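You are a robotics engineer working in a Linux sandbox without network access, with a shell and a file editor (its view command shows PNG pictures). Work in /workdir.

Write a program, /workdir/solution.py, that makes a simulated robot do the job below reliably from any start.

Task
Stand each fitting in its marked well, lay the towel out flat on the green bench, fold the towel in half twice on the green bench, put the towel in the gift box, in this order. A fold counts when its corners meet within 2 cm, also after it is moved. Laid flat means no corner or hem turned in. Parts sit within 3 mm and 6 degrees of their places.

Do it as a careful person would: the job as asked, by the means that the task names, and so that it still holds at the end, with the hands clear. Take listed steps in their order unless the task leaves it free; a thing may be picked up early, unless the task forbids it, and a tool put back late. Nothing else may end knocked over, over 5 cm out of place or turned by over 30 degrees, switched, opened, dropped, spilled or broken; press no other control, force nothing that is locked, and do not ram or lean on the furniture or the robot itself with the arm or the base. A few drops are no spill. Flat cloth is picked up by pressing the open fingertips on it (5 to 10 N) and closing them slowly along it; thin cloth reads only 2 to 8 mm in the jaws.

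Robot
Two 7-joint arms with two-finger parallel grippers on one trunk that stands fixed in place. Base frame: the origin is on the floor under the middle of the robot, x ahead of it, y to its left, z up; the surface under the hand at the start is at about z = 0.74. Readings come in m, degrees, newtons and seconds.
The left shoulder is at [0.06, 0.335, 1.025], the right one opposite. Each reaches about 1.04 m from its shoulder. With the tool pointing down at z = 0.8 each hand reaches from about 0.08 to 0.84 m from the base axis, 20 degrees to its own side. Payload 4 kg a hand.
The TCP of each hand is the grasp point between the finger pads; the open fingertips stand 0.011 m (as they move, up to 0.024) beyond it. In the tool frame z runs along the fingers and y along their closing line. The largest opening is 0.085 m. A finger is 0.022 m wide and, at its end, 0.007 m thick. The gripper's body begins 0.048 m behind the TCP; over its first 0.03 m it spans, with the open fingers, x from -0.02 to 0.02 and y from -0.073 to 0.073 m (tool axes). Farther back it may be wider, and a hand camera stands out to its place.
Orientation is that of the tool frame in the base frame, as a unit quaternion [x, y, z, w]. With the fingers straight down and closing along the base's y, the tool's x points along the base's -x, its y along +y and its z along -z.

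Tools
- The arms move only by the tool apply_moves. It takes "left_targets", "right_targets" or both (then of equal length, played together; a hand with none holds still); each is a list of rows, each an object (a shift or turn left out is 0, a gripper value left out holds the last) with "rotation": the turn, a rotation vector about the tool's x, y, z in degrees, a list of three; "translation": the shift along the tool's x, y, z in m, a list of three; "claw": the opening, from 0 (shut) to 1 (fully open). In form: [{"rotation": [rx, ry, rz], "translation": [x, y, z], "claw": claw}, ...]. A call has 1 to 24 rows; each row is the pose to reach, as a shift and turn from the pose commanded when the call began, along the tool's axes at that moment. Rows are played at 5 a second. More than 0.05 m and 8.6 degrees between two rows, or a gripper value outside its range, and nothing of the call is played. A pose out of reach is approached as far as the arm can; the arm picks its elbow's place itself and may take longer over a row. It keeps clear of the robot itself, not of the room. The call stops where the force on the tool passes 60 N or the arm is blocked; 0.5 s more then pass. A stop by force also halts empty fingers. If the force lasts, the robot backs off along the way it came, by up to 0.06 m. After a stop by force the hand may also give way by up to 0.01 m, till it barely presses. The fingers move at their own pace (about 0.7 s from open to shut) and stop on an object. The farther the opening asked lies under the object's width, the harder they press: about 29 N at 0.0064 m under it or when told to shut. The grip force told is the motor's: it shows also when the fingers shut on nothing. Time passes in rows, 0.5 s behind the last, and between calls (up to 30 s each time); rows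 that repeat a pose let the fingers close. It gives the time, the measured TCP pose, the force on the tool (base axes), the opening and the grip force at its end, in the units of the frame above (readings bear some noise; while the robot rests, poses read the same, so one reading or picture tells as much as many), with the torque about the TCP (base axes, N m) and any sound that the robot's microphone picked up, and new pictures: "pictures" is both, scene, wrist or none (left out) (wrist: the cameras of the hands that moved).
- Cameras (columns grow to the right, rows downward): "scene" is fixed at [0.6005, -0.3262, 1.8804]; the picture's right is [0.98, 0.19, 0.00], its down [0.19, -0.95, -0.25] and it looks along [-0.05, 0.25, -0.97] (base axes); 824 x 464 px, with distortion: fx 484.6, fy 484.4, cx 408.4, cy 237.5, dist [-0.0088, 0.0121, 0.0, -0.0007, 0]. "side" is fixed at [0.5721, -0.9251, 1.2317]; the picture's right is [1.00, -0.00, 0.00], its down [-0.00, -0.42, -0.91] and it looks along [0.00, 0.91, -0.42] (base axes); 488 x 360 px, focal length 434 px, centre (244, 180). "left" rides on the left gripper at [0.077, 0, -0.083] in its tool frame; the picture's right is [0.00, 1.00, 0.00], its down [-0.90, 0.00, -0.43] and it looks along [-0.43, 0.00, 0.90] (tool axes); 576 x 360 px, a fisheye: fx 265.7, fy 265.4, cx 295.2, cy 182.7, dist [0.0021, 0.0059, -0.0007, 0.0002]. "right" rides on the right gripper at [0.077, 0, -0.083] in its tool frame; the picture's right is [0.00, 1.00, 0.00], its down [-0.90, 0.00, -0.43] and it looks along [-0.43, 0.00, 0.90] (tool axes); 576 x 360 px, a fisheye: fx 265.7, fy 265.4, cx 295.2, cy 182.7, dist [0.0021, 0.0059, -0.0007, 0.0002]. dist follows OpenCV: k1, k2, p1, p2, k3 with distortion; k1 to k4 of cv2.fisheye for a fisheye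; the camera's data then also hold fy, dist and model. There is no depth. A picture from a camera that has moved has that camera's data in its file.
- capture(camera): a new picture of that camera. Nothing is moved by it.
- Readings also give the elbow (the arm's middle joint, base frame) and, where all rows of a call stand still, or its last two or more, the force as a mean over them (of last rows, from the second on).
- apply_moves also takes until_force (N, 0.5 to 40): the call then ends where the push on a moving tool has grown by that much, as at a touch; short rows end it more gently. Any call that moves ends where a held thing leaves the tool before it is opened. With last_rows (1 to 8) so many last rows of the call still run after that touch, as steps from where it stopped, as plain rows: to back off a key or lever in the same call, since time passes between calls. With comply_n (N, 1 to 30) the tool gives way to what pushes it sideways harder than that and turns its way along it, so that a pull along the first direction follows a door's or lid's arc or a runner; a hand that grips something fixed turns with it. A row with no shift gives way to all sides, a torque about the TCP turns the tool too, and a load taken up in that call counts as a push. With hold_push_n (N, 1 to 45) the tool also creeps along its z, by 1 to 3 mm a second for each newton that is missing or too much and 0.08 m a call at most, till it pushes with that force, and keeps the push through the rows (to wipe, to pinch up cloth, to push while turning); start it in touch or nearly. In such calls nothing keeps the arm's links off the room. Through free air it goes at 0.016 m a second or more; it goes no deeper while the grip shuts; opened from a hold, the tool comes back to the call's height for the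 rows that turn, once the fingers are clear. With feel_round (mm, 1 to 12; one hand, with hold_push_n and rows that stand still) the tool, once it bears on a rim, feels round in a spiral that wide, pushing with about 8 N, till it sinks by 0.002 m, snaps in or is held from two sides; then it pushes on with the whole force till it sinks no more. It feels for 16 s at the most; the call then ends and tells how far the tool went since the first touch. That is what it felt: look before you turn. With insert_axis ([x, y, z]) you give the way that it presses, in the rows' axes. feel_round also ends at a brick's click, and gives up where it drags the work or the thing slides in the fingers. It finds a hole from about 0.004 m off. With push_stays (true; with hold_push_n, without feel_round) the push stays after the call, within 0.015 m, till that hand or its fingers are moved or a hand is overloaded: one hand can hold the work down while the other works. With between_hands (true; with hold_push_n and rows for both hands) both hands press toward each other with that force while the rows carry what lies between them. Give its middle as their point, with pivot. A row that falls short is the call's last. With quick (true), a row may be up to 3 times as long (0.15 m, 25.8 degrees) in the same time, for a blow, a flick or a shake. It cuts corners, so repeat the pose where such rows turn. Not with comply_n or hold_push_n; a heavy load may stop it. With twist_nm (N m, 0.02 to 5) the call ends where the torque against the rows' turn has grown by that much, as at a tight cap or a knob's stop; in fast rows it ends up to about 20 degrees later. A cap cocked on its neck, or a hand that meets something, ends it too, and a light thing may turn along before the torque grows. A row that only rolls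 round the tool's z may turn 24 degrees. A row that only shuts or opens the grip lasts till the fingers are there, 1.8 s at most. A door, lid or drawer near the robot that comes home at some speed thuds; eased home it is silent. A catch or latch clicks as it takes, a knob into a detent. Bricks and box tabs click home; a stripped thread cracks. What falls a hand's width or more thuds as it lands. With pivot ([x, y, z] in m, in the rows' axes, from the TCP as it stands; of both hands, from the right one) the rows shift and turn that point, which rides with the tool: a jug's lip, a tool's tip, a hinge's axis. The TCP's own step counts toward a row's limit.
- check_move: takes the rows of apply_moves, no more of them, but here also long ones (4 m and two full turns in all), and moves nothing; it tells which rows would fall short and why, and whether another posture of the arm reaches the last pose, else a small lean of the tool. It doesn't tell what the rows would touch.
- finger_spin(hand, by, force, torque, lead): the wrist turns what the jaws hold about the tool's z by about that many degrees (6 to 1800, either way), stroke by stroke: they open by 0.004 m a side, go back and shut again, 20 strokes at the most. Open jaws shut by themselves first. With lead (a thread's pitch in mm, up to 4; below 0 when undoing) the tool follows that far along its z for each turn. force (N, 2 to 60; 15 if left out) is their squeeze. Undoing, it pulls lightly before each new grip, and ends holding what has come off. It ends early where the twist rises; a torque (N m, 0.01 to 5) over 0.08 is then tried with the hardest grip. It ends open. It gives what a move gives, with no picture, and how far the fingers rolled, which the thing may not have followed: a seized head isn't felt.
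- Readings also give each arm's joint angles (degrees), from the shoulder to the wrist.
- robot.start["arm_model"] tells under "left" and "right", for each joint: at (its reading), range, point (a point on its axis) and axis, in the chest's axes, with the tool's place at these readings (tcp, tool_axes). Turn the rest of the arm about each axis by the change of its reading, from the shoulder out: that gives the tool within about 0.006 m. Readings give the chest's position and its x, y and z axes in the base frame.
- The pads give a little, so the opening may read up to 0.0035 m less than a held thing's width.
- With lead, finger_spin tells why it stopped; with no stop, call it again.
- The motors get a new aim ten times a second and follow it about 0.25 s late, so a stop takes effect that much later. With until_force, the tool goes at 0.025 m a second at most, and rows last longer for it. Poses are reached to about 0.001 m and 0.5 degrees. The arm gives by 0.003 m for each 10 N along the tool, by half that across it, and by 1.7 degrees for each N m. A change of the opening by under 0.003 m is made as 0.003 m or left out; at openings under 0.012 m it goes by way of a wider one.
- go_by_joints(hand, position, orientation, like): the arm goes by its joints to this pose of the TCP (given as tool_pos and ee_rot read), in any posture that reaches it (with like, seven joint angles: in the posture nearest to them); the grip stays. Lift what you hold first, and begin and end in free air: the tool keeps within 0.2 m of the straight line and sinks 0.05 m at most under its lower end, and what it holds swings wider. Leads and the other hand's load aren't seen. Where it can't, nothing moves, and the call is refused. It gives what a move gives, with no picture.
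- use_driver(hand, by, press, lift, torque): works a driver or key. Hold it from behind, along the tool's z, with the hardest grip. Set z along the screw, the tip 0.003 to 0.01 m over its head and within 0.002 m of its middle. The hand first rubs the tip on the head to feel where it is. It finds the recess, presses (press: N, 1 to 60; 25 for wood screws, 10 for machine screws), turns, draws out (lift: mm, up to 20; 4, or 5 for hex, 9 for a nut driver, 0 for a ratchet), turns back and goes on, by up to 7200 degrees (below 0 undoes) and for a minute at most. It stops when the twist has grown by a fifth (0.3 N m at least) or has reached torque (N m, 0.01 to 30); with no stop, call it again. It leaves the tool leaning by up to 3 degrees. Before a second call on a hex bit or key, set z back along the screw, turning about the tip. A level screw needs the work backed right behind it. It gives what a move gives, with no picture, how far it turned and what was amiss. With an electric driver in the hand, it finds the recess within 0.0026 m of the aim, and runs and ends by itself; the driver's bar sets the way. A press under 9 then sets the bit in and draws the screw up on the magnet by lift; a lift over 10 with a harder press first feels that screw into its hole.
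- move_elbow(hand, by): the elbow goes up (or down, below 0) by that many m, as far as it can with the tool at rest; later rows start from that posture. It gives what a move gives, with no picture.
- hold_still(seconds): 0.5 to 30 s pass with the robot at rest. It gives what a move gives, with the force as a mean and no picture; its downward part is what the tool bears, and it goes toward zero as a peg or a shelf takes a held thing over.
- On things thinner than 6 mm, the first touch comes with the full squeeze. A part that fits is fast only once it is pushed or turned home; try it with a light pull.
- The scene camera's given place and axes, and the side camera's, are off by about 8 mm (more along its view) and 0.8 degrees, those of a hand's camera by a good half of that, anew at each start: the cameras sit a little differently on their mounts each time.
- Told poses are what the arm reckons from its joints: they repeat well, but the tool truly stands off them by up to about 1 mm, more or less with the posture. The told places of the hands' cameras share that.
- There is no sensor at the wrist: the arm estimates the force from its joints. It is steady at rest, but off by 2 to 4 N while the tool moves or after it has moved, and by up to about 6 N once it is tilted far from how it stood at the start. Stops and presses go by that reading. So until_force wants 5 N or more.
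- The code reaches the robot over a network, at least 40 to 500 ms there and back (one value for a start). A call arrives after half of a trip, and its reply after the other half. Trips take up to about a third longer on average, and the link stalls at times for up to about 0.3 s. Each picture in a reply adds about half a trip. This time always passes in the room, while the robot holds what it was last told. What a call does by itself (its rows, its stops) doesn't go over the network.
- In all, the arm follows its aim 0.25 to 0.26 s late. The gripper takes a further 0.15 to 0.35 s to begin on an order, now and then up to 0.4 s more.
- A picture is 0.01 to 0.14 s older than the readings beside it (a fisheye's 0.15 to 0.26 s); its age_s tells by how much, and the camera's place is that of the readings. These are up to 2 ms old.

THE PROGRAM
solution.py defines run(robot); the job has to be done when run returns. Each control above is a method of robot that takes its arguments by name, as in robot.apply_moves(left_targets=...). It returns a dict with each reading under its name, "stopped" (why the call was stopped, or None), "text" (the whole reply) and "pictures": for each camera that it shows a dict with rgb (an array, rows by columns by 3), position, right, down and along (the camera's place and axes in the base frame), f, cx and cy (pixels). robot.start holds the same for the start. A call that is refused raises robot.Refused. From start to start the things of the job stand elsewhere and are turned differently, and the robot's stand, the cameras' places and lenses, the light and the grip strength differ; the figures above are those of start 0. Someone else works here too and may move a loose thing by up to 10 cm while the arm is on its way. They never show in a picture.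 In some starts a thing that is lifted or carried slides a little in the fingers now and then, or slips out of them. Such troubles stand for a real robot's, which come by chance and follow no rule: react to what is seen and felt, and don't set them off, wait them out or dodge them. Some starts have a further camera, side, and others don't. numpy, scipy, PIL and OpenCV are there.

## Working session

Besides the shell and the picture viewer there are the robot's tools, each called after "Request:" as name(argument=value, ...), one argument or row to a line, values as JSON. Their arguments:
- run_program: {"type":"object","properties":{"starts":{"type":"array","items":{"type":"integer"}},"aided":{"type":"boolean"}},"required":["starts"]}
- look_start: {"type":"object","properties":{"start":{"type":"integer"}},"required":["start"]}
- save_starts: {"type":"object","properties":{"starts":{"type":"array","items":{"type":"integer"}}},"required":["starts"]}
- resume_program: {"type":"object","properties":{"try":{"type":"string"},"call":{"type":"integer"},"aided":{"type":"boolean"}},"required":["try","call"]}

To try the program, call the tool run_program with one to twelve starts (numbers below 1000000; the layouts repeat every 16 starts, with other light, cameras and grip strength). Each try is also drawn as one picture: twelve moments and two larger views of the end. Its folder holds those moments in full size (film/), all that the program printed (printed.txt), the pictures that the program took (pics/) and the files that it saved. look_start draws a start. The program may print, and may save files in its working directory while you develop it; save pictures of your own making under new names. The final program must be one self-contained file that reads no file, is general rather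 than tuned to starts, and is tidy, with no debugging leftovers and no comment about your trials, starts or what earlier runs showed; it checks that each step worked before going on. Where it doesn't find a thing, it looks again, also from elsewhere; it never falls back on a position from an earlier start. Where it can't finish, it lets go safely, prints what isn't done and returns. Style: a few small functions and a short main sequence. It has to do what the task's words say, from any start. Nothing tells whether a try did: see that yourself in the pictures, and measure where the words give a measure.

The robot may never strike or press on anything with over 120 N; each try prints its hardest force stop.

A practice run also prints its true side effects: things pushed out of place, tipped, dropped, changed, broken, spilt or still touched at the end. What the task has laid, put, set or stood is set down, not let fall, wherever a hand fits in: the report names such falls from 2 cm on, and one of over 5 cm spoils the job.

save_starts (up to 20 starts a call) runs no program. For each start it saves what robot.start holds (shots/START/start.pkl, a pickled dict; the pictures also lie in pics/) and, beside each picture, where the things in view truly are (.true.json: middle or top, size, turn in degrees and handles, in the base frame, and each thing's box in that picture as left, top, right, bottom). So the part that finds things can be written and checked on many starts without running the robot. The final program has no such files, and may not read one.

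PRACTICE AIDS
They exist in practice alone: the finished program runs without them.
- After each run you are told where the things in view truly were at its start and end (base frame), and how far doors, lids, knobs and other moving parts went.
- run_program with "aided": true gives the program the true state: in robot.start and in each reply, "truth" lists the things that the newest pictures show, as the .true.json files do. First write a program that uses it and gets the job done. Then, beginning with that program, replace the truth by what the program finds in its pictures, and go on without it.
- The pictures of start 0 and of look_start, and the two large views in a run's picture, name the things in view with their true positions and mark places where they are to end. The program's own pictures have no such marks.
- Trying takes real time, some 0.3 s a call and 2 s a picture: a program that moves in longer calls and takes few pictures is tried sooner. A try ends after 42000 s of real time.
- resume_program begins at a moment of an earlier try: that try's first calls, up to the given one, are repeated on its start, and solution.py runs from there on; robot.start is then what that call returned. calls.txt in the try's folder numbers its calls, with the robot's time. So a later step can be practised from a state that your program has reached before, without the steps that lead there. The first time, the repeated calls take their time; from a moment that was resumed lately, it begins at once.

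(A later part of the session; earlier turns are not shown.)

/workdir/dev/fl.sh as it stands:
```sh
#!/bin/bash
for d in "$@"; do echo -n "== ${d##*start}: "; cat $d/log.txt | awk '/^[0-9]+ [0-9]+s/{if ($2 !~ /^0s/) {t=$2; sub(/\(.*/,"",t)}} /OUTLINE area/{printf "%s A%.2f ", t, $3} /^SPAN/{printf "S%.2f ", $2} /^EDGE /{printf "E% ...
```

```bash
cd /workdir; ls runs | tail -15; bash dev/fl.sh runs/028_* 2>&1 | head -150
```

```text
025_start72
026_start72
027_start72
028_start74
028_start75
028_start76
028_start77
028_start78
028_start79
028_start80
028_start81
028_start82
028_start83
028_start84
028_start85
== 74: <fit 97> 183s A0.23 tip S0.16 S0.27 S0.37 S0.30 372s A0.35 tip S0.40 S0.37 481s A0.52 EF(0.39) c c [the pinch took no cloth] 520s A0.52 tip S0.38 S0.36 621s A0.53 EF(0.39) c tip 687s A0.55 tip S0.42 772s A0.60 ET(0.40) c c 835s A0.60 tip S0.39 S0.40 962s A0.51 tip S0.41 S0.39 1068s A0.59 EF(0.39) tip c 1141s A0.96 1144s
== 75: [that isn't the plug] [that isn't the plug] <fit 109> 234s A0.22 tip S0.45 314s A0.34 tip S0.43 S0.38 427s A0.53 EF(0.36) c tip 493s A0.85 EF(0.34) c c 556s A0.99 <flat 255> 604s A0.51 <fold1 274> 637s A0.27 <fold2 290> 682s A0.28 702s A0.27 RESULT False 715s A0.30 723s A0.27 763s A0.22 tip S0.19 S0.14 S0.36 S0.37 993s A0.49 EF(0.35) c tip 1057s A0.50 tip S0.33 S0.38 1196s A0.55 1198s
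== 76: [that isn't the plug] [that isn't the plug] <fit 109> 222s A0.19 tip S0.18 S0.20 S0.22 S0.38 444s A0.47 EF(0.37) c tip 500s A0.81 EF(0.38) c tip 562s A0.84 ET(0.30) c c 618s A0.93 EF(0.39) c c 681s A0.99 ET(0.33) c c 745s A0.96 EF(0.40) c c 804s A0.99 ET(0.40) c c 864s A0.99 <flat 428> 907s A0.51 <fold1 447> 937s A0.27 <fold2 462> 979s A0.28 998s A0.26 RESULT True 1004s
== 77: [the plug didn't get into its] [that isn't the plug] [the strainer didn't get into] [the strainer didn't get into] <fit 169> 335s A0.19 tip S0.27 S0.25 S0.24 S0.29 550s A0.37 tip S0.43 S0.38 670s A0.49 EF(0.38) tip c 732s A0.90 ET(0.31) c c 791s A0.94 EF(0.39) c c 856s A0.98 <flat 426> [a move would leave an arm no] 896s A0.98 <flat 448> [a move would leave an arm no] 936s A0.98 <flat 470> [a move would leave an arm no] 978s A0.98 <flat 493> [a move would leave an arm no] 1017s A0.98 <flat 515> [a move would leave an arm no] 1055s A0.98 <flat 537> [a move would leave an arm no] 1092s A0.98 RESULT False 1102s A0.98 1105s
== 78: 209s
== 79: [that isn't the plug] [that isn't the plug] <fit 116> 237s A0.20 tip S0.22 S0.40 S0.38 409s A0.54 EF(0.39) tip c 473s A0.56 tip S0.32 S0.30 S0.37 640s A0.55 EF(0.33) c c 704s A0.99 <flat 355> 753s A0.51 <fold1 374> 788s A0.27 <fold2 390> 831s A0.27 850s A0.26 RESULT False 862s A0.28 870s A0.25 909s A0.20 tip S0.17 S0.15 S0.41 1082s A0.48 EF(0.36) tip c 1144s A0.77 1149s
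== 80: <fit 99> 215s A0.19 tip S0.28 S0.32 [the towel left a hand] 350s A0.20 tip S0.16 S0.24 S0.36 S0.35 569s A0.48 EF(0.35) c c 638s A0.54 tip S0.34 S0.29 S0.39 809s A0.56 EF(0.38) c tip 876s A0.91 ET(0.39) c c 940s A0.86 EF(0.41) c c 1007s A0.85 tip S0.39 S0.39 1158s A0.43 1162s
== 81: [the hook wasn't picked up] <fit 134> 260s A0.19 tip S0.20 S0.25 S0.38 S0.37 446s A0.49 tip S0.43 S0.38 553s A0.36 tip S0.43 S0.36 679s A0.54 EF(0.39) tip c 743s A0.60 tip S0.37 S0.37 852s A0.33 tip S0.42 S0.37 963s A0.41 EF(0.35) c tip 1019s A0.86 ET(0.39) c c 1072s A0.99 <flat 546> 1113s A0.49 <fold1 565> 1142s A0.25 <fold2 580> 1187s A0.27 1205s A0.26 RESULT False 1212s A0.26 1219s A0.25 1257s A0.23 1260s
== 82: <fit 104> 231s A0.20 tip S0.21 S0.39 S0.35 424s A0.57 EF(0.39) c c [the towel left a hand] 478s A0.18 tip S0.21 S0.27 S0.37 [the hanging corner wasn't ca] 695s A0.21 tip S0.16 S0.36 S0.38 [the towel left a hand] 856s A0.18 tip S0.33 S0.39 974s A0.55 EF(0.39) c c 1041s A0.98 <flat 503> [a move would leave an arm no] 1085s A0.99 <flat 525> [a move would leave an arm no] 1130s A0.98 <flat 548> [a move would leave an arm no] 1169s A0.98 <flat 569> [a move would leave an arm no] 1214s A0.98 <flat 592> [a move would leave an arm no] 1258s A0.98 <flat 614> [a move would leave an arm no] 1304s A0.98 RESULT False 1315s A0.98 1318s
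== 83: <fit 103> 222s A0.18 tip S0.18 S0.21 S0.43 388s A0.56 tip S0.30 S0.35 521s A0.56 EF(0.38) c tip 584s A0.82 ET(0.33) c c 647s A0.77 EF(0.36) c c 710s A0.90 ET(0.40) c c 768s A0.97 <flat 371> 814s A0.50 <fold1 391> 847s A0.27 <fold2 407> 894s A0.28 914s A0.27 RESULT True 918s
== 84: [the plug didn't get into its] [that isn't the plug] <fit 128> 248s A0.20 tip S0.40 S0.36 359s A0.42 EF(0.34) c c 414s A0.68 tip S0.41 493s A0.38 tip S0.37 S0.39 611s A0.43 EF(0.34) c tip 666s A0.77 ET(0.28) c c 726s A0.74 EF(0.29) c c 781s A0.78 tip S0.40 S0.39 908s A0.54 tip S0.44 S0.37 1011s A0.56 EF(0.34) c c 1074s A0.94 ET(0.39) c c 1130s A0.98 1132s
== 85: <fit 104> 213s A0.22 tip S0.43 287s A0.29 tip S0.35 S0.36 398s A0.58 EF(0.38) c tip 460s A0.89 ET(0.39) c c 519s A0.99 <flat 248> 566s A0.50 <fold1 267> 600s A0.27 <fold2 282> 650s A0.27 671s A0.26 RESULT True 674s
```

```bash
cd /workdir; wc -l dev/p[0-9]_*.py; cat dev/p6_towel.py
```

```text
  441 dev/p1_core.py
  170 dev/p2_box.py
  257 dev/p3_fit.py
  112 dev/p4_see.py
  187 dev/p5_hold.py
  313 dev/p6_towel.py
 1480 total


# ---------------------------------------------------------------- laying flat, folding, boxing

def survey_towel(rig, site):
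    """The towel's outline, with both hands out of the way."""
    rig.park("right")
    return scan(rig, "left", site, site.middle)


def has_size(outline, size, under, over):
    """Whether an outline is a full rectangle of about some size."""
    if outline.area < 0.9 * size.prod():
        return False
    found = outline.rectangle()[2]
    return (found > size - under).all() and (found < size + over).all() and abs(outline.area / found.prod() - 1) < 0.05


def is_flat(outline):
    """Whether the outline has the towel's size, four square corners and sides of full length."""
    if not has_size(outline, TOWEL, (0.012, 0.022), 0.012):
        return False
    corners = np.array([corner.point for corner in outline.corners() if corner.clean])
    least = np.repeat(TOWEL - (0.014, 0.022), 2)
    return len(corners) == 4 and (np.sort(norm(corners - np.roll(corners, 1, 0))) > least).all()


def pinch_tip(rig, hand, outline, tip):
    """Takes a narrow tip of the towel by closing across it."""
    inward = unit(outline.grid.xy[outline.mask & (norm(outline.grid.xy - tip) < 0.06)].mean(0) - tip)
    pose = pinch_pose(rig.arms[hand], tip + 0.028 * inward, along(bearing(inward) + 90))
    pinch(rig, {hand: (pose, 0.005 * inward)}, 0.07)


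def pinch_corner(rig, hand, corner, toward):
    """Takes a corner by a pleat across the edge that leads toward a place."""
    held, other = sorted(corner.edges, key=lambda edge: edge @ (corner.point - toward))
    pose = pinch_pose(rig.arms[hand], corner.point + 0.025 * held + 0.016 * other, held, 0)
    pinch(rig, {hand: (pose, 0.015 * held)}, 0.034)


def open_edge(outline, laid):
    """The corners, by hand, of a long edge with no cloth over it, rather not the one laid last; or None."""
    found, shortest = [], 0.27 if outline.area > 0.72 * TOWEL.prod() else 0.33
    for corner, partner in itertools.permutations(outline.corners(), 2):
        line = partner.point - corner.point
        if corner.clean and shortest < norm(line) < 0.425 and abs(line[1]) > 0.24 and (corner.edges @ unit(line)).max() > 0.87:
            shown = outline.hem(corner.point, partner.point)
            again = bool(laid) and abs(corner.point[0] + line[0] / 2 - laid[-1]) < 0.1
            if shown > 0.55:
                merit = min(shown, 0.9) + 0.15 * partner.clean + min(norm(line), 0.38) - 0.22 * again
                found.append((merit, line[1] > 0, (corner, partner)))
    if not found:
        return None
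    _, leftward, pair = max(found, key=lambda entry: entry[0])
    return dict(zip(HANDS, pair[::-1] if leftward else pair))


def spread_by_edge(rig, site, outline, corners):
    """Lifts the towel by the corners of a long edge and draws it out; gives where along x that edge ends."""
    square = [hand for hand, corner in corners.items() if corner.clean or corner.angle > 70]
    for hand, corner in corners.items():
        if hand in square:
            pinch_corner(rig, hand, corner, corners[OTHER[hand]].point)
        else:
            pinch_tip(rig, hand, outline, corner.point)
    left, right = (corner.point for corner in corners.values())
    away = cross(left - right, outline.middle - right) > 0
    span = norm(rig.tip("left") - rig.tip("right"))
    if len(square) == 2:
        span = min(span + 0.025, TOWEL[1] - 0.082)
    end = site.middle + (0.155 if away else -0.15, 0)
    lay_between(rig, end, 0 if away else 180, 0.25, span, path=DRAG)
    for hand, arm in rig.arms.items():
        if hand in square:
            unpinch(rig, hand, 0.04, (0, 0.02 * arm.side))
        else:
            release(rig, [hand])
    return end[0]


def spread_heap(rig, site, outline, attempt, again):
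    """Hangs the towel from hand to hand till two opposite corners are held, and lays it down by them."""
    tips = sorted(outline.corners(), key=lambda c: c.angle / 3000 - norm(c.point - outline.middle) - 0.1 * c.clean)
    tips = [corner.point for corner in tips[:2]] + [outline.line[norm(outline.line - outline.middle).argmax()]]
    pinch_tip(rig, "left", outline, tips[attempt % len(tips)])
    hang(rig, site, "left")
    span = 0
    for turn, lower in enumerate(("right", "left") * 2):
        before, span = span, take_lowest(rig, lower) - 0.005
        if span > 0.405 and (turn or not again) or span > 0.34 and before > 0.27 or turn == 3:
            break
        hand_over(rig, site, lower, span)
    places = half_level(rig, lower, span)
    carry(rig, {hand: reaching(arm, places[hand][:2], places[hand][2], arm.azimuth(places[hand]))
                for hand, arm in rig.arms.items()})
    lay_between(rig, site.middle + (0.13, -0.01), 0, 0.23, min(span, 0.385), {"left": -90, "right": 90}, low=0.025)
    release(rig, HANDS)


def fetch_towel(rig, site):
    """Brings the towel back to the free part of the bench from wherever it lies."""
    rig.park("left")
    for spot in (site.box[:2], site.hanging, site.box[:2] + (0.25, 0)):
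        outline = scan(rig, "right", site, spot)
        free = in_compartment(site.box, outline.grid.xy, -0.045) | ~in_box(site.box, outline.grid.xy, 0.045)
        depth = ndimage.distance_transform_edt(outline.mask) * outline.grid.cell * free
        if depth.max() > 0.01:
            place = outline.grid.place(np.unravel_index(depth.argmax(), depth.shape))
            pinch(rig, {"right": (pinch_pose(rig.arms["right"], place, along(90)), np.zeros(2))}, 0.07, 10)
            lay(rig, {"right": site.middle - (0.06, 0.05)}, along(180), 0.2, {"right": 45}, low=0.03, path=HIGH)
            release(rig, ["right"], 0.06)
            return
    raise Mishap("the towel isn't in sight")


def set_down(rig, site, hands):
    span = norm(rig.tip("left") - rig.tip("right")) if len(hands) > 1 else 0.0
    for z in (1.2, BENCH_Z + 0.04):
        rig.move({hand: reaching(rig.arms[hand], site.middle + (0, rig.arms[hand].side * span / 2), z,
                                 rig.arms[hand].azimuth(site.middle)) for hand in hands})


def recover(rig, site):
    """Takes empty hands away, and sets down the cloth that the others still hold."""
    held = [hand for hand in HANDS if holds(rig, [hand])]
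    for hand in (hand for hand in HANDS if hand not in held):
        with contextlib.suppress(Mishap):
            rig.stay([hand], OPEN)
            rig.lift([hand], max(0.9 - rig.tip(hand)[2], 0.0))
            rig.park(hand)
    if held:
        with contextlib.suppress(Mishap):
            if max(rig.tip(hand)[2] for hand in held) > 0.8:
                set_down(rig, site, held)
        with contextlib.suppress(Mishap):
            release(rig, held)


def lay_flat(rig, site, anew):
    """Spreads the towel till it lies flat, anew even if it does so already; gives its outline."""
    laid, areas, fresh = [], [], False
    for attempt in range(30):
        try:
            outline = survey_towel(rig, site)
            if is_flat(outline) and (attempt or not anew):
                return outline
            if outline.area < 0.01 or in_box(site.box, outline.line, -0.01).any():
                fetch_towel(rig, site)
                continue
            areas.append(outline.area / TOWEL.prod())
            stuck = len(areas) > 3 and max(areas[-2:]) < min(max(areas[:-2]) + 0.02, 0.9) or len(areas) > 7
            promising = areas[-1] > (0.38 if fresh else 0.72) and not stuck
            corners, again, fresh = promising and open_edge(outline, laid), fresh, False
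            if corners:
                laid.append(spread_by_edge(rig, site, outline, corners))
            else:
                laid, areas = [], []
                spread_heap(rig, site, outline, attempt // 2, again)
                fresh = True
        except Mishap:
            recover(rig, site)
    raise Failed("the towel isn't flat")


def scoop(rig, edges, outward, plies, heading=0, onward=np.zeros(6)):
    """Takes all plies at a place on an edge with each hand: the inner finger stays, the outer one sweeps the edge in."""
    opening = {1: 0.04, 2: 0.06, 4: 0.08}[plies]
    poses = {hand: pinch_pose(rig.arms[hand], edge - (opening / 2 - 0.008) * outward, outward, heading, onward)
             for hand, edge in edges.items()}
    pinch(rig, {hand: (pose, -0.45 * opening * outward) for hand, pose in poses.items()},
          opening, 7 if plies == 1 else 11, 0.0034 * plies)


def fold_over(rig, edges, goals, outward, plies, heading, lean=0):
    """Carries an edge over in an arc, sets it on the opposite one and sweeps it flat; a lean gives more reach.

    Two plies that don't read as a loop in the jaws have ridden up a finger: their flap is shorter, so they go farther.
    """
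    reach = max(norm(goals[hand] - edge) for hand, edge in edges.items()) + 0.03
    scoop(rig, edges, outward, plies, heading, np.r_[-reach * outward, 0.07, 0, 0, lean])
    starts = {hand: (rig.tip(hand), rig.pose(hand)[3:5]) for hand in edges}

    def arc(hand, stations, farther=0.0):
        tip, angles = starts[hand]
        way = goals[hand] - edges[hand] + (2 * (edges[hand] - tip[:2]) @ outward + 0.009 - farther) * outward
        return [pose_at(tip[:2] + share * way, tip[2] + up * norm(way), *angles, share * lean) for share, up in stations]

    carry(rig, {hand: arc(hand, ((0.05, 0.1), (0.5, 0.39))) for hand in edges}, 0.02)
    farther = 0.011 if plies == 2 and not 0.0079 < rig.width("left") < 0.009 else 0.0
    carry(rig, {hand: arc(hand, ((0.85, 0.21), (1, 0.046)), farther) for hand in edges}, 0.02)
    rig.stay(edges, 0.04)
    rig.move({hand: [shifted(rig.pose(hand), -0.06 * outward, up) for up in (0.003, 0.07)] for hand in edges}, step=0.012)


def fold_lengthwise(rig, site, outline):
    """Carries the near long edge over to the far one, a little to the right: the second fold draws it back."""
    corners = np.array(sorted((corner.point for corner in outline.corners() if corner.clean), key=lambda xy: xy[0]))
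    near, far = (pair[np.argsort(-pair[:, 1])] for pair in (corners[:2], corners[2:]))
    leftward = unit((near + far)[0] - (near + far)[1])
    outward = along(bearing(leftward) + 90)
    span = norm(near[0] - near[1]) - 0.1
    spans = span, min(norm(far[0] - far[1]) - 0.1, span + 0.008) - 0.006
    edges, goals = ({hand: pair.mean(0) + (arm.side * length / 2 - shift) * unit(pair[0] - pair[1])
                     for hand, arm in rig.arms.items()} for pair, length, shift in zip((near, far), spans, (0, 0.005)))
    for hand, beyond in zip(HANDS, (0.004, 0.011)):
        goals[hand] -= beyond * outward
    fold_over(rig, edges, goals, outward, 1, -90, 15)


def fold_across(rig, site, outline):
    """Carries the left end of the doubled towel over to the right end, by the towel's own length: plies may stick out."""
    (left, outward), (right, _) = outline.end(1), outline.end(-1)
    fold_over(rig, {"left": left}, {"left": left + 0.397 * unit(right - left)}, outward, 2, 0)


def box_towel(rig, site, outline):
    """Lifts the folded towel by its open end and lays it into the compartment."""
    follow_box(rig, site, len(WELL_KINDS))
    end, outward = outline.end(-1)
    scoop(rig, {"right": end}, outward, 4)
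    way, tilt = along(site.box[2] + 180), rig.pose("right")[4]
    end = on_box(site.box, COMPARTMENT - (0.043, 0))
    lay(rig, {"right": end}, way, 0.15, {"right": site.box[2] - 90}, tilt, low=0.022, path=OVER_RIM)
    shifts = [shifted(rig.pose("right"), 0.025 * share * way) for share in (0.3, 0.6, 1, 1)]
    rig.move({"right": shifts}, [0.035, 0.05, 0.065])
    rig.lift(["right"], 0.09)


def square_up(rig, box, outline):
    """Slides the towel by its folded end till the layers of its open end lie against the box's wall."""
    own = from_box(box, outline.line) - COMPARTMENT
    side = np.percentile(own[:, 1], 10)
    front = own[own[:, 1] < side + 0.03, 0].min()
    slide = (front + COMPARTMENT_HALF[0] + 0.021) * along(box[2] + 180)
    spot = on_box(box, COMPARTMENT + (front + 0.15, np.clip(side + 0.06, -0.03, 0.03)))
    pose = pinch_pose(rig.arms["right"], spot, along(box[2] + 90), 0, np.r_[slide, 0, 0, 0, 0])
    rig.travel("right", shifted(pose, z=0.1), [pose], 0.07)
    rig.move({"right": shifted(pose, z=0.045)}, 0.07, rest=1)
    rig.move({"right": pose}, step=0.004, until_force=6)
    rig.move({"right": shifted(rig.pose("right"), slide)}, step=0.004, rest=1)
    rig.lift(["right"], 0.08, step=0.015)


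def folds_of(outline):
    """How often the towel is neatly folded, by its outline; None if it isn't."""
    if is_flat(outline):
        return 0
    for folds, (size, over) in enumerate(((TOWEL / (2, 1), 0.01), (TOWEL / 2, 0.014)), 1):
        if has_size(outline, size, (0.01, 0.02), over):
            return folds
    return None


def settle_in_box(rig, site):
    """Squares the towel up in the box; tells whether it lies there folded."""
    for squared in (False, True):
        follow_box(rig, site, len(WELL_KINDS))
        outline = scan(rig, "right", site, site.box[:2], 0.33)
        if outline.area < 0.01 or not in_compartment(site.box, outline.line, 0.015).all():
            return False
        if squared:
            return folds_of(outline) == 2
        square_up(rig, site.box, outline)


def fold_and_box(rig, site, outline):
    """Folds the flat towel twice and puts it in the box; tells whether all of that worked."""
    folds = 0
    for _ in range(6):
        try:
            (fold_lengthwise, fold_across, box_towel)[folds](rig, site, outline)
            if folds == 2:
                return settle_in_box(rig, site)
        except Mishap:
            recover(rig, site)
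        outline = survey_towel(rig, site)
        if folds_of(outline) not in (folds, folds + 1):
            return False
        folds = folds_of(outline)
    return False


def pack_towel(rig, site):
    """Flattens, folds and boxes the towel, from the start again if a fold comes out askew."""
    for attempt in range(4):
        with contextlib.suppress(Mishap):
            if fold_and_box(rig, site, lay_flat(rig, site, attempt > 0)):
                return
    raise Failed("the towel isn't folded twice and in the box")


def withdraw(rig):
    """Lowers what a hand still holds till it rests, lets go and parks both hands."""
    for hand in HANDS:
        with contextlib.suppress(Mishap, rig.robot.Refused):
            if holds(rig, [hand]):
                rig.move({hand: shifted(rig.pose(hand), z=BENCH_Z - rig.tip(hand)[2])}, step=0.005, until_force=6)
                release(rig, [hand])
            rig.park(hand)


def run(robot):
    rig = Rig(robot)
    undone = ["fittings in their wells", "towel folded and in the box"]
    try:
        site = survey(rig)
        stand_fittings(rig, site)
        undone.pop(0)
        pack_towel(rig, site)
    except (Failed, Mishap, robot.Refused) as trouble:
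        print(f"Not done: {', '.join(undone)} ({trouble})")
    withdraw(rig)
```

```bash
cd /workdir; cat dev/p1_core.py
```

```text
"""Pack the gift box: fittings into their wells, then the towel laid flat, folded twice and put in.

A pose is an array (x, y, z, heading, tilt, roll): the TCP, the direction of the hand's camera side,
the lean of the fingers toward that side, and their lean along the closing line (m and degrees).
"""
import collections
import contextlib
import itertools

import cv2
import numpy as np
from scipy import ndimage
from scipy.optimize import least_squares
from scipy.spatial.transform import Rotation

HANDS = ("left", "right")
OTHER = {"left": "right", "right": "left"}
OPEN = 0.085
FINGERTIP = 0.023
CAMERA = np.array([0.077, 0.0, -0.083])
BENCH_Z = 0.74
NOTHING = np.array([[9.0, 0, 0, 0]])
TRUNK = np.array([(0, -0.2, 1.02, 0.085), (0, 0, 1.02, 0.085), (0, 0.2, 1.02, 0.085), (0, 0, 0.85, 0.085)])
HAND_BALLS = np.array([(0, 0, 0, 0.025), (0, 0.04, -0.04, 0.033), (0, -0.04, -0.04, 0.033), (0, 0, -0.09, 0.045),
                       (0, 0, -0.16, 0.048), (0, 0, -0.23, 0.05), (0.077, 0, -0.09, 0.04)])


class Failed(Exception):
    """The job can't be finished."""


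class Mishap(Exception):
    """A step went wrong and has to be begun again."""


# ---------------------------------------------------------------- geometry

def norm(v):
    return np.linalg.norm(v, axis=-1)


def unit(v):
    return np.asarray(v, float) / norm(v)


def cross(a, b):
    return a[..., 0] * b[..., 1] - a[..., 1] * b[..., 0]


def along(degrees):
    return np.stack([np.cos(np.radians(degrees)), np.sin(np.radians(degrees))], -1)


def bearing(v):
    return np.degrees(np.arctan2(v[1], v[0]))


def wrap(degrees, period=360):
    return (degrees + period / 2) % period - period / 2


def raised(xy, z):
    return np.concatenate([xy, np.broadcast_to(z, xy.shape[:-1])[..., None]], -1)


def axes_of(pose):
    turn = Rotation.from_euler("ZYX", [pose[3], -pose[4], pose[5]], degrees=True)
    return turn.as_matrix() * [1, -1, -1]


def pose_at(xy, z, heading=0.0, tilt=0.0, roll=0.0, point=(0, 0, FINGERTIP)):
    """The pose that brings a point of the tool, by default the fingertips, to a place."""
    pose = np.array([xy[0], xy[1], z, heading, tilt, roll], float)
    pose[:3] -= axes_of(pose) @ point
    return pose


def shifted(pose, xy=(0, 0), z=0.0):
    return pose + np.array([xy[0], xy[1], z, 0, 0, 0])


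def aloft(pose):
    return shifted(pose, z=max(BENCH_Z + 0.2 - pose[2], 0))


def fill_in(tracks, step, turn=8.0):
    """Even steps through the poses of one or two hands (hand, pose, 6), without the first pose."""
    parts = []
    for a, b in zip(tracks.swapaxes(0, 1), tracks.swapaxes(0, 1)[1:]):
        count = max(norm((b - a)[:, :3]).max() / step, np.abs(b - a)[:, 3:].sum(1).max() / turn, 1)
        parts.extend(np.linspace(a, b, int(np.ceil(count)) + 1)[1:])
    return np.array(parts).swapaxes(0, 1)


# ---------------------------------------------------------------- arms

class Arm:
    """Kinematics of one arm, to foresee its joint limits and its distance from walls and the other arm."""

    def __init__(self, start, hand):
        model, chest = start["arm_model"][hand], np.array(start["chest position"])
        self.side = 1 if hand == "left" else -1
        self.at, self.limits = np.radians(model["at"]), np.radians(model["range"])
        self.points, self.axes = np.array(model["point"]) + chest, np.array(model["axis"])
        self.tcp, self.tool = np.array(model["tcp"]) + chest, np.array(model["tool_axes"]).T
        self.walls, self.other = np.array([9.0, 9.0]), None

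    def azimuth(self, xy):
        return bearing(np.asarray(xy)[:2] - self.points[1, :2])

    def forward(self, q):
        turn, shift, points, axes = np.eye(3), np.zeros(3), [], []
        own_turns = Rotation.from_rotvec(self.axes * (q - self.at)[:, None]).as_matrix()
        for point, axis, own in zip(self.points, self.axes, own_turns):
            points.append(turn @ point + shift)
            axes.append(turn @ axis)
            turn, shift = turn @ own, shift + turn @ (point - own @ point)
        return turn @ self.tcp + shift, turn @ self.tool, np.array(points), np.array(axes)

    def solve(self, q, pose, elbow=None):
        """Joints for a pose by the least motion from q, or with the elbow's swivel given."""
        goal = axes_of(pose)
        for _ in range(30):
            tcp, tool, points, axes = self.forward(q)
            miss = np.r_[pose[:3] - tcp, Rotation.from_matrix(goal @ tool.T).as_rotvec()]
            jacobian = np.vstack([np.cross(axes, tcp - points).T, axes.T])
            if elbow is not None:
                miss = np.r_[miss, 0.2 * (elbow - q[2])]
                jacobian = np.vstack([jacobian, 0.2 * np.eye(7)[2]])
            if norm(miss) < 0.002:
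                return q
            step = jacobian.T @ np.linalg.solve(jacobian @ jacobian.T + 1e-4 * np.eye(len(miss)), miss)
            q = q + step * min(1, 0.4 / np.abs(step).max())
        return None

    def posture(self, pose):
        """Joints for a pose with the elbow up and a little inward."""
        azimuth = self.azimuth(pose)
        seed = np.radians([-self.side * azimuth, 30, 0, 90, 0, 60, self.side * (azimuth - pose[3])])
        return self.solve(seed, pose, elbow=0.1 + 0.1 * self.side)

    def balls(self, q):
        """Balls (x, y, z, radius) that cover the arm; the first seven are its links."""
        tcp, tool, points, _ = self.forward(q)
        links = np.vstack([np.linspace(*points[[1, 3]], 5)[2:], np.linspace(*points[[3, 5]], 5)[1:]])
        return np.vstack([np.c_[links, np.full(7, 0.06)], np.c_[tcp + HAND_BALLS[:, :3] @ tool.T, HAND_BALLS[:, 3]]])

    def clearance(self, q, other):
        own, other = self.balls(q), np.vstack([other, TRUNK, (*self.points[1] * (1, -1, 1), 0.08)])
        apart = norm(own[:, None, :3] - other[:, :3]) - own[:, 3:] - other[:, 3]
        return min(apart.min(), (self.walls - own[:, :2] - own[:, 3:]).min(), own[:7, 2].min() - BENCH_Z - 0.11)

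    def slack(self, q, other=None):
        """The room left to joint limits and obstacles, in m (a degree counts as 4 mm)."""
        if q is None:
            return -1.0
        joints = min((q - self.limits[:, 0]).min(), (self.limits[:, 1] - q).min(), (q[3] - 0.25) / 2)
        return min(np.degrees(joints) * 0.004, self.clearance(q, self.other if other is None else other))

    def rehearse(self, poses, q=None):
        """The least slack on the way through some poses, and the joints at the end."""
        q = self.posture(poses[0]) if q is None else q
        least = self.slack(q)
        for pose in fill_in(np.array([[poses[0], *poses]]), 0.06, 15)[0]:
            if q is None or least < -0.05:
                return min(least, -0.05), None
            before, q = q, self.solve(q, pose)
            least = min(least, self.slack(q), 1 if q is None else (0.7 - np.abs(q - before).max()) / 5)
        return least, q

    def first_fit(self, ways, enough=0.02):
        """The first of some lists of poses that leaves enough slack, else the one that leaves most."""
        tried = []
        for way in ways:
            tried.append((self.rehearse(way)[0], way))
            if tried[-1][0] >= enough:
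                break
        return max(tried, key=lambda entry: entry[0])


class Rig:
    """The robot, moved by poses in the base frame."""

    def __init__(self, robot):
        self.robot = robot
        self.arms = {hand: Arm(robot.start, hand) for hand in HANDS}
        self.heading = {hand: -arm.side * robot.start[hand + "_joint angles"][6] for hand, arm in self.arms.items()}
        self.camera_fix = {hand: np.zeros(6) for hand in HANDS}
        self.note(robot.start)

    def note(self, reply):
        self.reply = reply
        for hand, arm in self.arms.items():
            self.arms[OTHER[hand]].other = arm.balls(self.joints(hand))

    def keep_within(self, walls):
        for arm in self.arms.values():
            arm.walls = walls

    def pose(self, hand):
        turn = Rotation.from_quat(self.reply[hand + "_ee_rot"]).as_matrix() * [1, -1, -1]
        heading, tilt, roll = Rotation.from_matrix(turn).as_euler("ZYX", degrees=True)
        self.heading[hand] += wrap(heading - self.heading[hand])
        return np.r_[self.reply[hand + "_tool_pos"], self.heading[hand], -tilt, roll]

    def tip(self, hand):
        pose = self.pose(hand)
        return pose[:3] + axes_of(pose)[:, 2] * FINGERTIP

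    def width(self, hand):
        return self.reply[hand + "_width"]

    def joints(self, hand):
        return np.radians(self.reply[hand + "_joint angles"])

    def tracks(self, ways, step):
        return fill_in(np.array([np.vstack([self.pose(hand), ways[hand]]) for hand in ways]), step)

    def rehearse(self, ways, measure=Arm.slack, elbows=()):
        """The least slack, or clearance, at the start and on the way of some hands that move together."""
        joints, least = {hand: self.joints(hand) for hand in HANDS}, []
        for hand, elbow in zip(ways, elbows):
            joints[hand] = self.arms[hand].solve(joints[hand], self.pose(hand), elbow)
            if joints[hand] is None:
                return -1.0, -1.0
        for poses in [(), *self.tracks(ways, 0.04).swapaxes(0, 1)]:
            joints.update({hand: self.arms[hand].solve(joints[hand], pose) for hand, pose in zip(ways, poses)})
            if any(q is None for q in joints.values()):
                return least[0], -1.0
            least.append(min(measure(self.arms[hand], joints[hand], self.arms[OTHER[hand]].balls(joints[OTHER[hand]]))
                             for hand in ways))
        return least[0], min(least)

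    def move(self, ways, grip=None, step=0.04, rest=0, ease=False, **options):
        """Takes each hand through its poses, with one opening or one per row; tells if it fell short."""
        first, least = self.rehearse(ways, Arm.clearance)
        if least < min(first - 0.003, -0.005):
            raise Mishap("a move would leave an arm no room")
        origins = {hand: self.pose(hand) for hand in ways}
        tracks = self.tracks(ways, step)
        if ease:
            padded = np.concatenate([np.array([*origins.values()])[:, None]] * 5 + [tracks] + [tracks[:, -1:]] * 5, 1)
            tracks = np.lib.stride_tricks.sliding_window_view(padded, 6, axis=1).mean(-1)
        tracks = np.concatenate([tracks] + [tracks[:, -1:]] * rest, 1)
        for first in range(0, tracks.shape[1], 24):
            targets = {}
            for hand, track in zip(ways, tracks):
                origin = track[first - 1] if first else origins[hand]
                rows = [self.row(origin, pose) for pose in track[first:first + 24]]
                if grip is not None:
                    openings = np.atleast_1d(grip)
                    for index, row in enumerate(rows, first):
                        row["claw"] = float(openings[min(index, len(openings) - 1)] / OPEN)
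                targets[hand + "_targets"] = rows
                self.heading[hand] = track[first + len(rows) // 2, 3]
            self.note(self.robot.apply_moves(**targets, **options))
            short = max(norm(self.pose(hand)[:3] - track[first:first + 24][-1, :3]) for hand, track in zip(ways, tracks))
            if self.reply["stopped"] or short > 0.03 and "hold_push_n" not in options:
                return True
        return False

    @staticmethod
    def row(origin, pose):
        back = axes_of(origin).T
        return {"translation": (back @ (pose - origin)[:3]).tolist(),
                "rotation": Rotation.from_matrix(back @ axes_of(pose)).as_rotvec(degrees=True).tolist()}

    def stay(self, hands, grip=None, rows=1, **options):
        return self.move({hand: self.pose(hand) for hand in hands}, grip, rest=rows - 1, **options)

    def lift(self, hands, by, grip=None, step=0.03):
        return self.move({hand: shifted(self.pose(hand), z=by) for hand in hands}, grip, step)

    def travel(self, hand, goal, then=(), grip=None):
        """Takes an empty hand to a pose, arriving in a posture that suits the poses that follow."""
        arm, here = self.arms[hand], self.pose(hand)
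        needed = min(0.01, arm.slack(self.joints(hand)) - 0.003)
        aside = shifted((here + goal) / 2, (0, 0.12 * arm.side))
        for route in ([goal], [aside, goal], [shifted(aside, (-0.12, 0), 0.05), goal]):
            slack, q = arm.rehearse([here, *route], self.joints(hand))
            if slack > max(needed, -0.05) and abs(q[2]) < 1.0:
                if self.move({hand: route}, grip):
                    raise Mishap("a hand was stopped on its way")
                if abs(q[2]) > 0.6 or arm.rehearse([goal, *then], q)[0] < 0.025:
                    self.set_posture(hand, goal)
                return
        if grip is not None and abs(grip - self.width(hand)) > 0.004:
            self.stay([hand], grip)
        for pose in [aloft(here), *fill_in(np.array([[aloft(here), aloft(goal)]]), 0.25, 70)[0]]:
            self.set_posture(hand, pose)
        if norm(self.pose(hand)[:3] - goal[:3]) > 0.004 and self.move({hand: goal}):
            raise Mishap("a hand was stopped on its way")

    def set_posture(self, hand, pose):
        """Goes to a pose by the joints, into the arm's usual posture, if there is room; wide swings are made aloft."""
        arm, here, station = self.arms[hand], self.pose(hand), pose
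        q = arm.posture(pose)
        if arm.slack(q) < 0 or np.abs(q - self.joints(hand)).max() < 0.15:
            return
        if np.abs(q - self.joints(hand)).max() > 0.5:
            station, q = aloft(pose), arm.posture(aloft(pose))
            if arm.slack(q) < 0 or self.rehearse({hand: aloft(here)}, Arm.clearance)[1] < 0:
                return
            if aloft(here)[2] > here[2] + 0.01 and self.move({hand: aloft(here)}):
                raise Mishap("a hand was stopped on its way")
        if min(arm.clearance(between, arm.other) for between in np.linspace(self.joints(hand), q, 12)[1:]) > 0.005:
            self.go_by_joints(hand, station, q)
        if station[2] > pose[2]:
            self.move({hand: pose})

    def go_by_joints(self, hand, pose, q):
        with contextlib.suppress(self.robot.Refused):
            self.note(self.robot.go_by_joints(
                hand=hand, position=pose[:3].tolist(), like=np.degrees(q).tolist(),
                orientation=Rotation.from_matrix(axes_of(pose)).as_quat().tolist()))
            self.heading[hand] = pose[3]

    def make_room(self, ways):
        """Swings the elbows, with the hands at rest, if the moves to come leave too little room."""
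        best = self.rehearse(ways)[1], ()
        if min(self.pose(hand)[2] for hand in ways) < 0.9:
            for hand in ways:
                if best[0] < 0.025 and abs(self.joints(hand)[2]) > 0.2:
                    self.note(self.robot.move_elbow(hand=hand, by=0.15))
            return
        for elbows in itertools.product((0.25, 0.55, -0.05, 0.85), repeat=len(ways)):
            if best[0] < 0.05:
                best = max(best, (self.rehearse(ways, elbows=elbows)[1] - 0.005, elbows))
        for hand, elbow in sorted(zip(ways, best[1]), key=lambda entry: entry[1] - self.joints(entry[0])[2]):
            arm, here, q = self.arms[hand], self.pose(hand), self.joints(hand)
            for swivel in np.linspace(q[2], elbow, int(abs(elbow - q[2]) / 0.35 + 1.7))[1:]:
                q = arm.solve(q, here, swivel)
                if arm.slack(q) < 0.01:
                    break
                self.go_by_joints(hand, here, q)

    def park(self, hand):
        goal = pose_at((0.34, 0.36), 1.08) if hand == "left" else pose_at((0.42, -0.36), 1.05, 0, 10)
        if norm(self.pose(hand) - goal) > 2 or norm(self.pose(hand)[:3] - goal[:3]) > 0.02:
            self.travel(hand, goal, grip=OPEN)

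    def look(self, hand):
        """A picture from a hand's camera, once the hand has come to rest."""
        self.stay([hand], pictures="wrist")
        return View(hand, self.reply["pictures"][hand], self.pose(hand), self.camera_fix[hand])

    def look_at(self, hand, xy, distance, turn=0.0, tilts=(25, 15, 35, 5, 45, -5, 55, -15)):
        """Brings a hand's camera to face a place on the bench and takes a picture."""
        arm = self.arms[hand]
        focus = CAMERA + distance * np.array([-0.37, 0, 0.93])
        ways = ([pose_at(xy, BENCH_Z, arm.azimuth(xy) + turn + extra, tilt, point=focus)]
                for extra in (0, -35, 35) for tilt in tilts)
        self.travel(hand, arm.first_fit(ways)[1][0], grip=OPEN)
        return self.look(hand)


# ---------------------------------------------------------------- pictures

class View:
    """A picture from a hand's fisheye camera, with a correction of the camera's told place."""

    def __init__(self, hand, picture, pose, fix):
        self.hand, self.picture, self.pose, self.rgb = hand, picture, pose, picture["rgb"]
        told = np.array([picture["right"], picture["down"], picture["along"]]).T
        self.position = picture["position"] + told @ fix[:3]
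        self.axes = told @ Rotation.from_rotvec(fix[3:]).as_matrix()
        self.focal = np.array([picture["f"], picture["fy"]])
        self.centre = np.array([picture["cx"], picture["cy"]])
        self.angles = np.linspace(0, 2, 400)
        self.radii = self.angles * np.polyval([*picture["dist"][::-1], 1], self.angles ** 2)

    def corrected(self, fix):
        return View(self.hand, self.picture, self.pose, fix)

    def pixels(self, xy, z):
        seen = (raised(xy, z) - self.position) @ self.axes
        off = norm(seen[..., :2]) + 1e-9
        radius = np.interp(np.arctan2(off, seen[..., 2]), self.angles, self.radii)
        return seen[..., :2] * (radius / off)[..., None] * self.focal + self.centre

    def ground(self, pixels, z):
        flat = (pixels - self.centre) / self.focal
        off = norm(flat)[..., None] + 1e-9
        angle = np.interp(off, self.radii, self.angles)
        rays = np.concatenate([flat / off * np.sin(angle), np.cos(angle)], -1) @ self.axes.T
        return self.position[:2] + rays[..., :2] * (z - self.position[2]) / rays[..., 2:]

    def colours(self, xy, z):
        where = self.pixels(xy, z).astype(np.float32)
        return cv2.remap(self.rgb.astype(np.float32), where[..., 0], where[..., 1], cv2.INTER_LINEAR)

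    def tints(self, xy, z):
        """Greenness, warmth and brightness at some places, as log ratios to those of the bench."""
        picture = tints_of(self.rgb[::4, ::4]).reshape(3, -1)
        plain = picture[:, (picture[2] > 3.5) & (picture[1] < 0.6)]
        greenest = plain[0] > np.percentile(plain[0], 92) - 0.04
        return tints_of(self.colours(xy, z)) - np.median(plain[:, greenest], axis=1)[:, None, None]

    def sees(self, xy, z):
        """Which places are in the picture and not behind the open fingers."""
        off = self.pixels(xy, z) - self.centre
        size = np.array(self.rgb.shape[1::-1])
        inside = (np.abs(off + self.centre - size / 2) < size / 2 - 3).all(-1) & (norm(off / self.focal) < 1.02)
        tool = axes_of(self.pose)
        eye = (self.position - self.pose[:3]) @ tool
        rays = (raised(xy, z) - self.position) @ tool
        front = eye + rays * ((eye[0] - 0.013) / np.maximum(-rays[..., :1], 1e-6))
        side, depth = np.abs(front[..., 1]), front[..., 2]
        hidden = (depth < 0.017) & (side > 0.027) & (side < 0.07 - np.minimum(depth, 0)) | (depth < -0.042)
        return inside & ~hidden


class Grid:
    """A raster of places seen from above: rows run along x, columns along y."""

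    def __init__(self, low, high, cell):
        self.low, self.cell = np.array(low, float), cell
        self.xy = np.stack(np.meshgrid(*[np.arange(a, b, cell) for a, b in zip(low, high)], indexing="ij"), -1)

    def place(self, index):
        return self.low + np.asarray(index) * self.cell


def largest(mask):
    labels, count = ndimage.label(mask)
    return labels == 1 + np.argmax(np.bincount(labels.ravel())[1:]) if count else mask


def tints_of(rgb):
    red, green, blue = np.moveaxis(np.log(cv2.GaussianBlur(rgb.astype(np.float32), (0, 0), 0.8) + 8), -1, 0)
    return np.array([green - 0.7 * red - 0.3 * blue, red - blue, green])


def edge_ring(view, centre, radius, z, signal, inward, outward):
    """Pixels where a signal falls most steeply on rays that cross a circle."""
    rays, steps = along(np.arange(0, 360, 7.5)), np.arange(radius - inward, radius + outward, 0.0002)
    places = centre + rays[:, None] * steps[None, :, None]
    slope = ndimage.gaussian_filter1d(signal(view.colours(places, z)), 3.5, axis=1, order=1)
    steepest = slope.argmin(1)
    found = places[np.arange(len(rays)), steepest][(steepest > 2) & (steepest < len(steps) - 3)]
    return view.pixels(found, z)
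```

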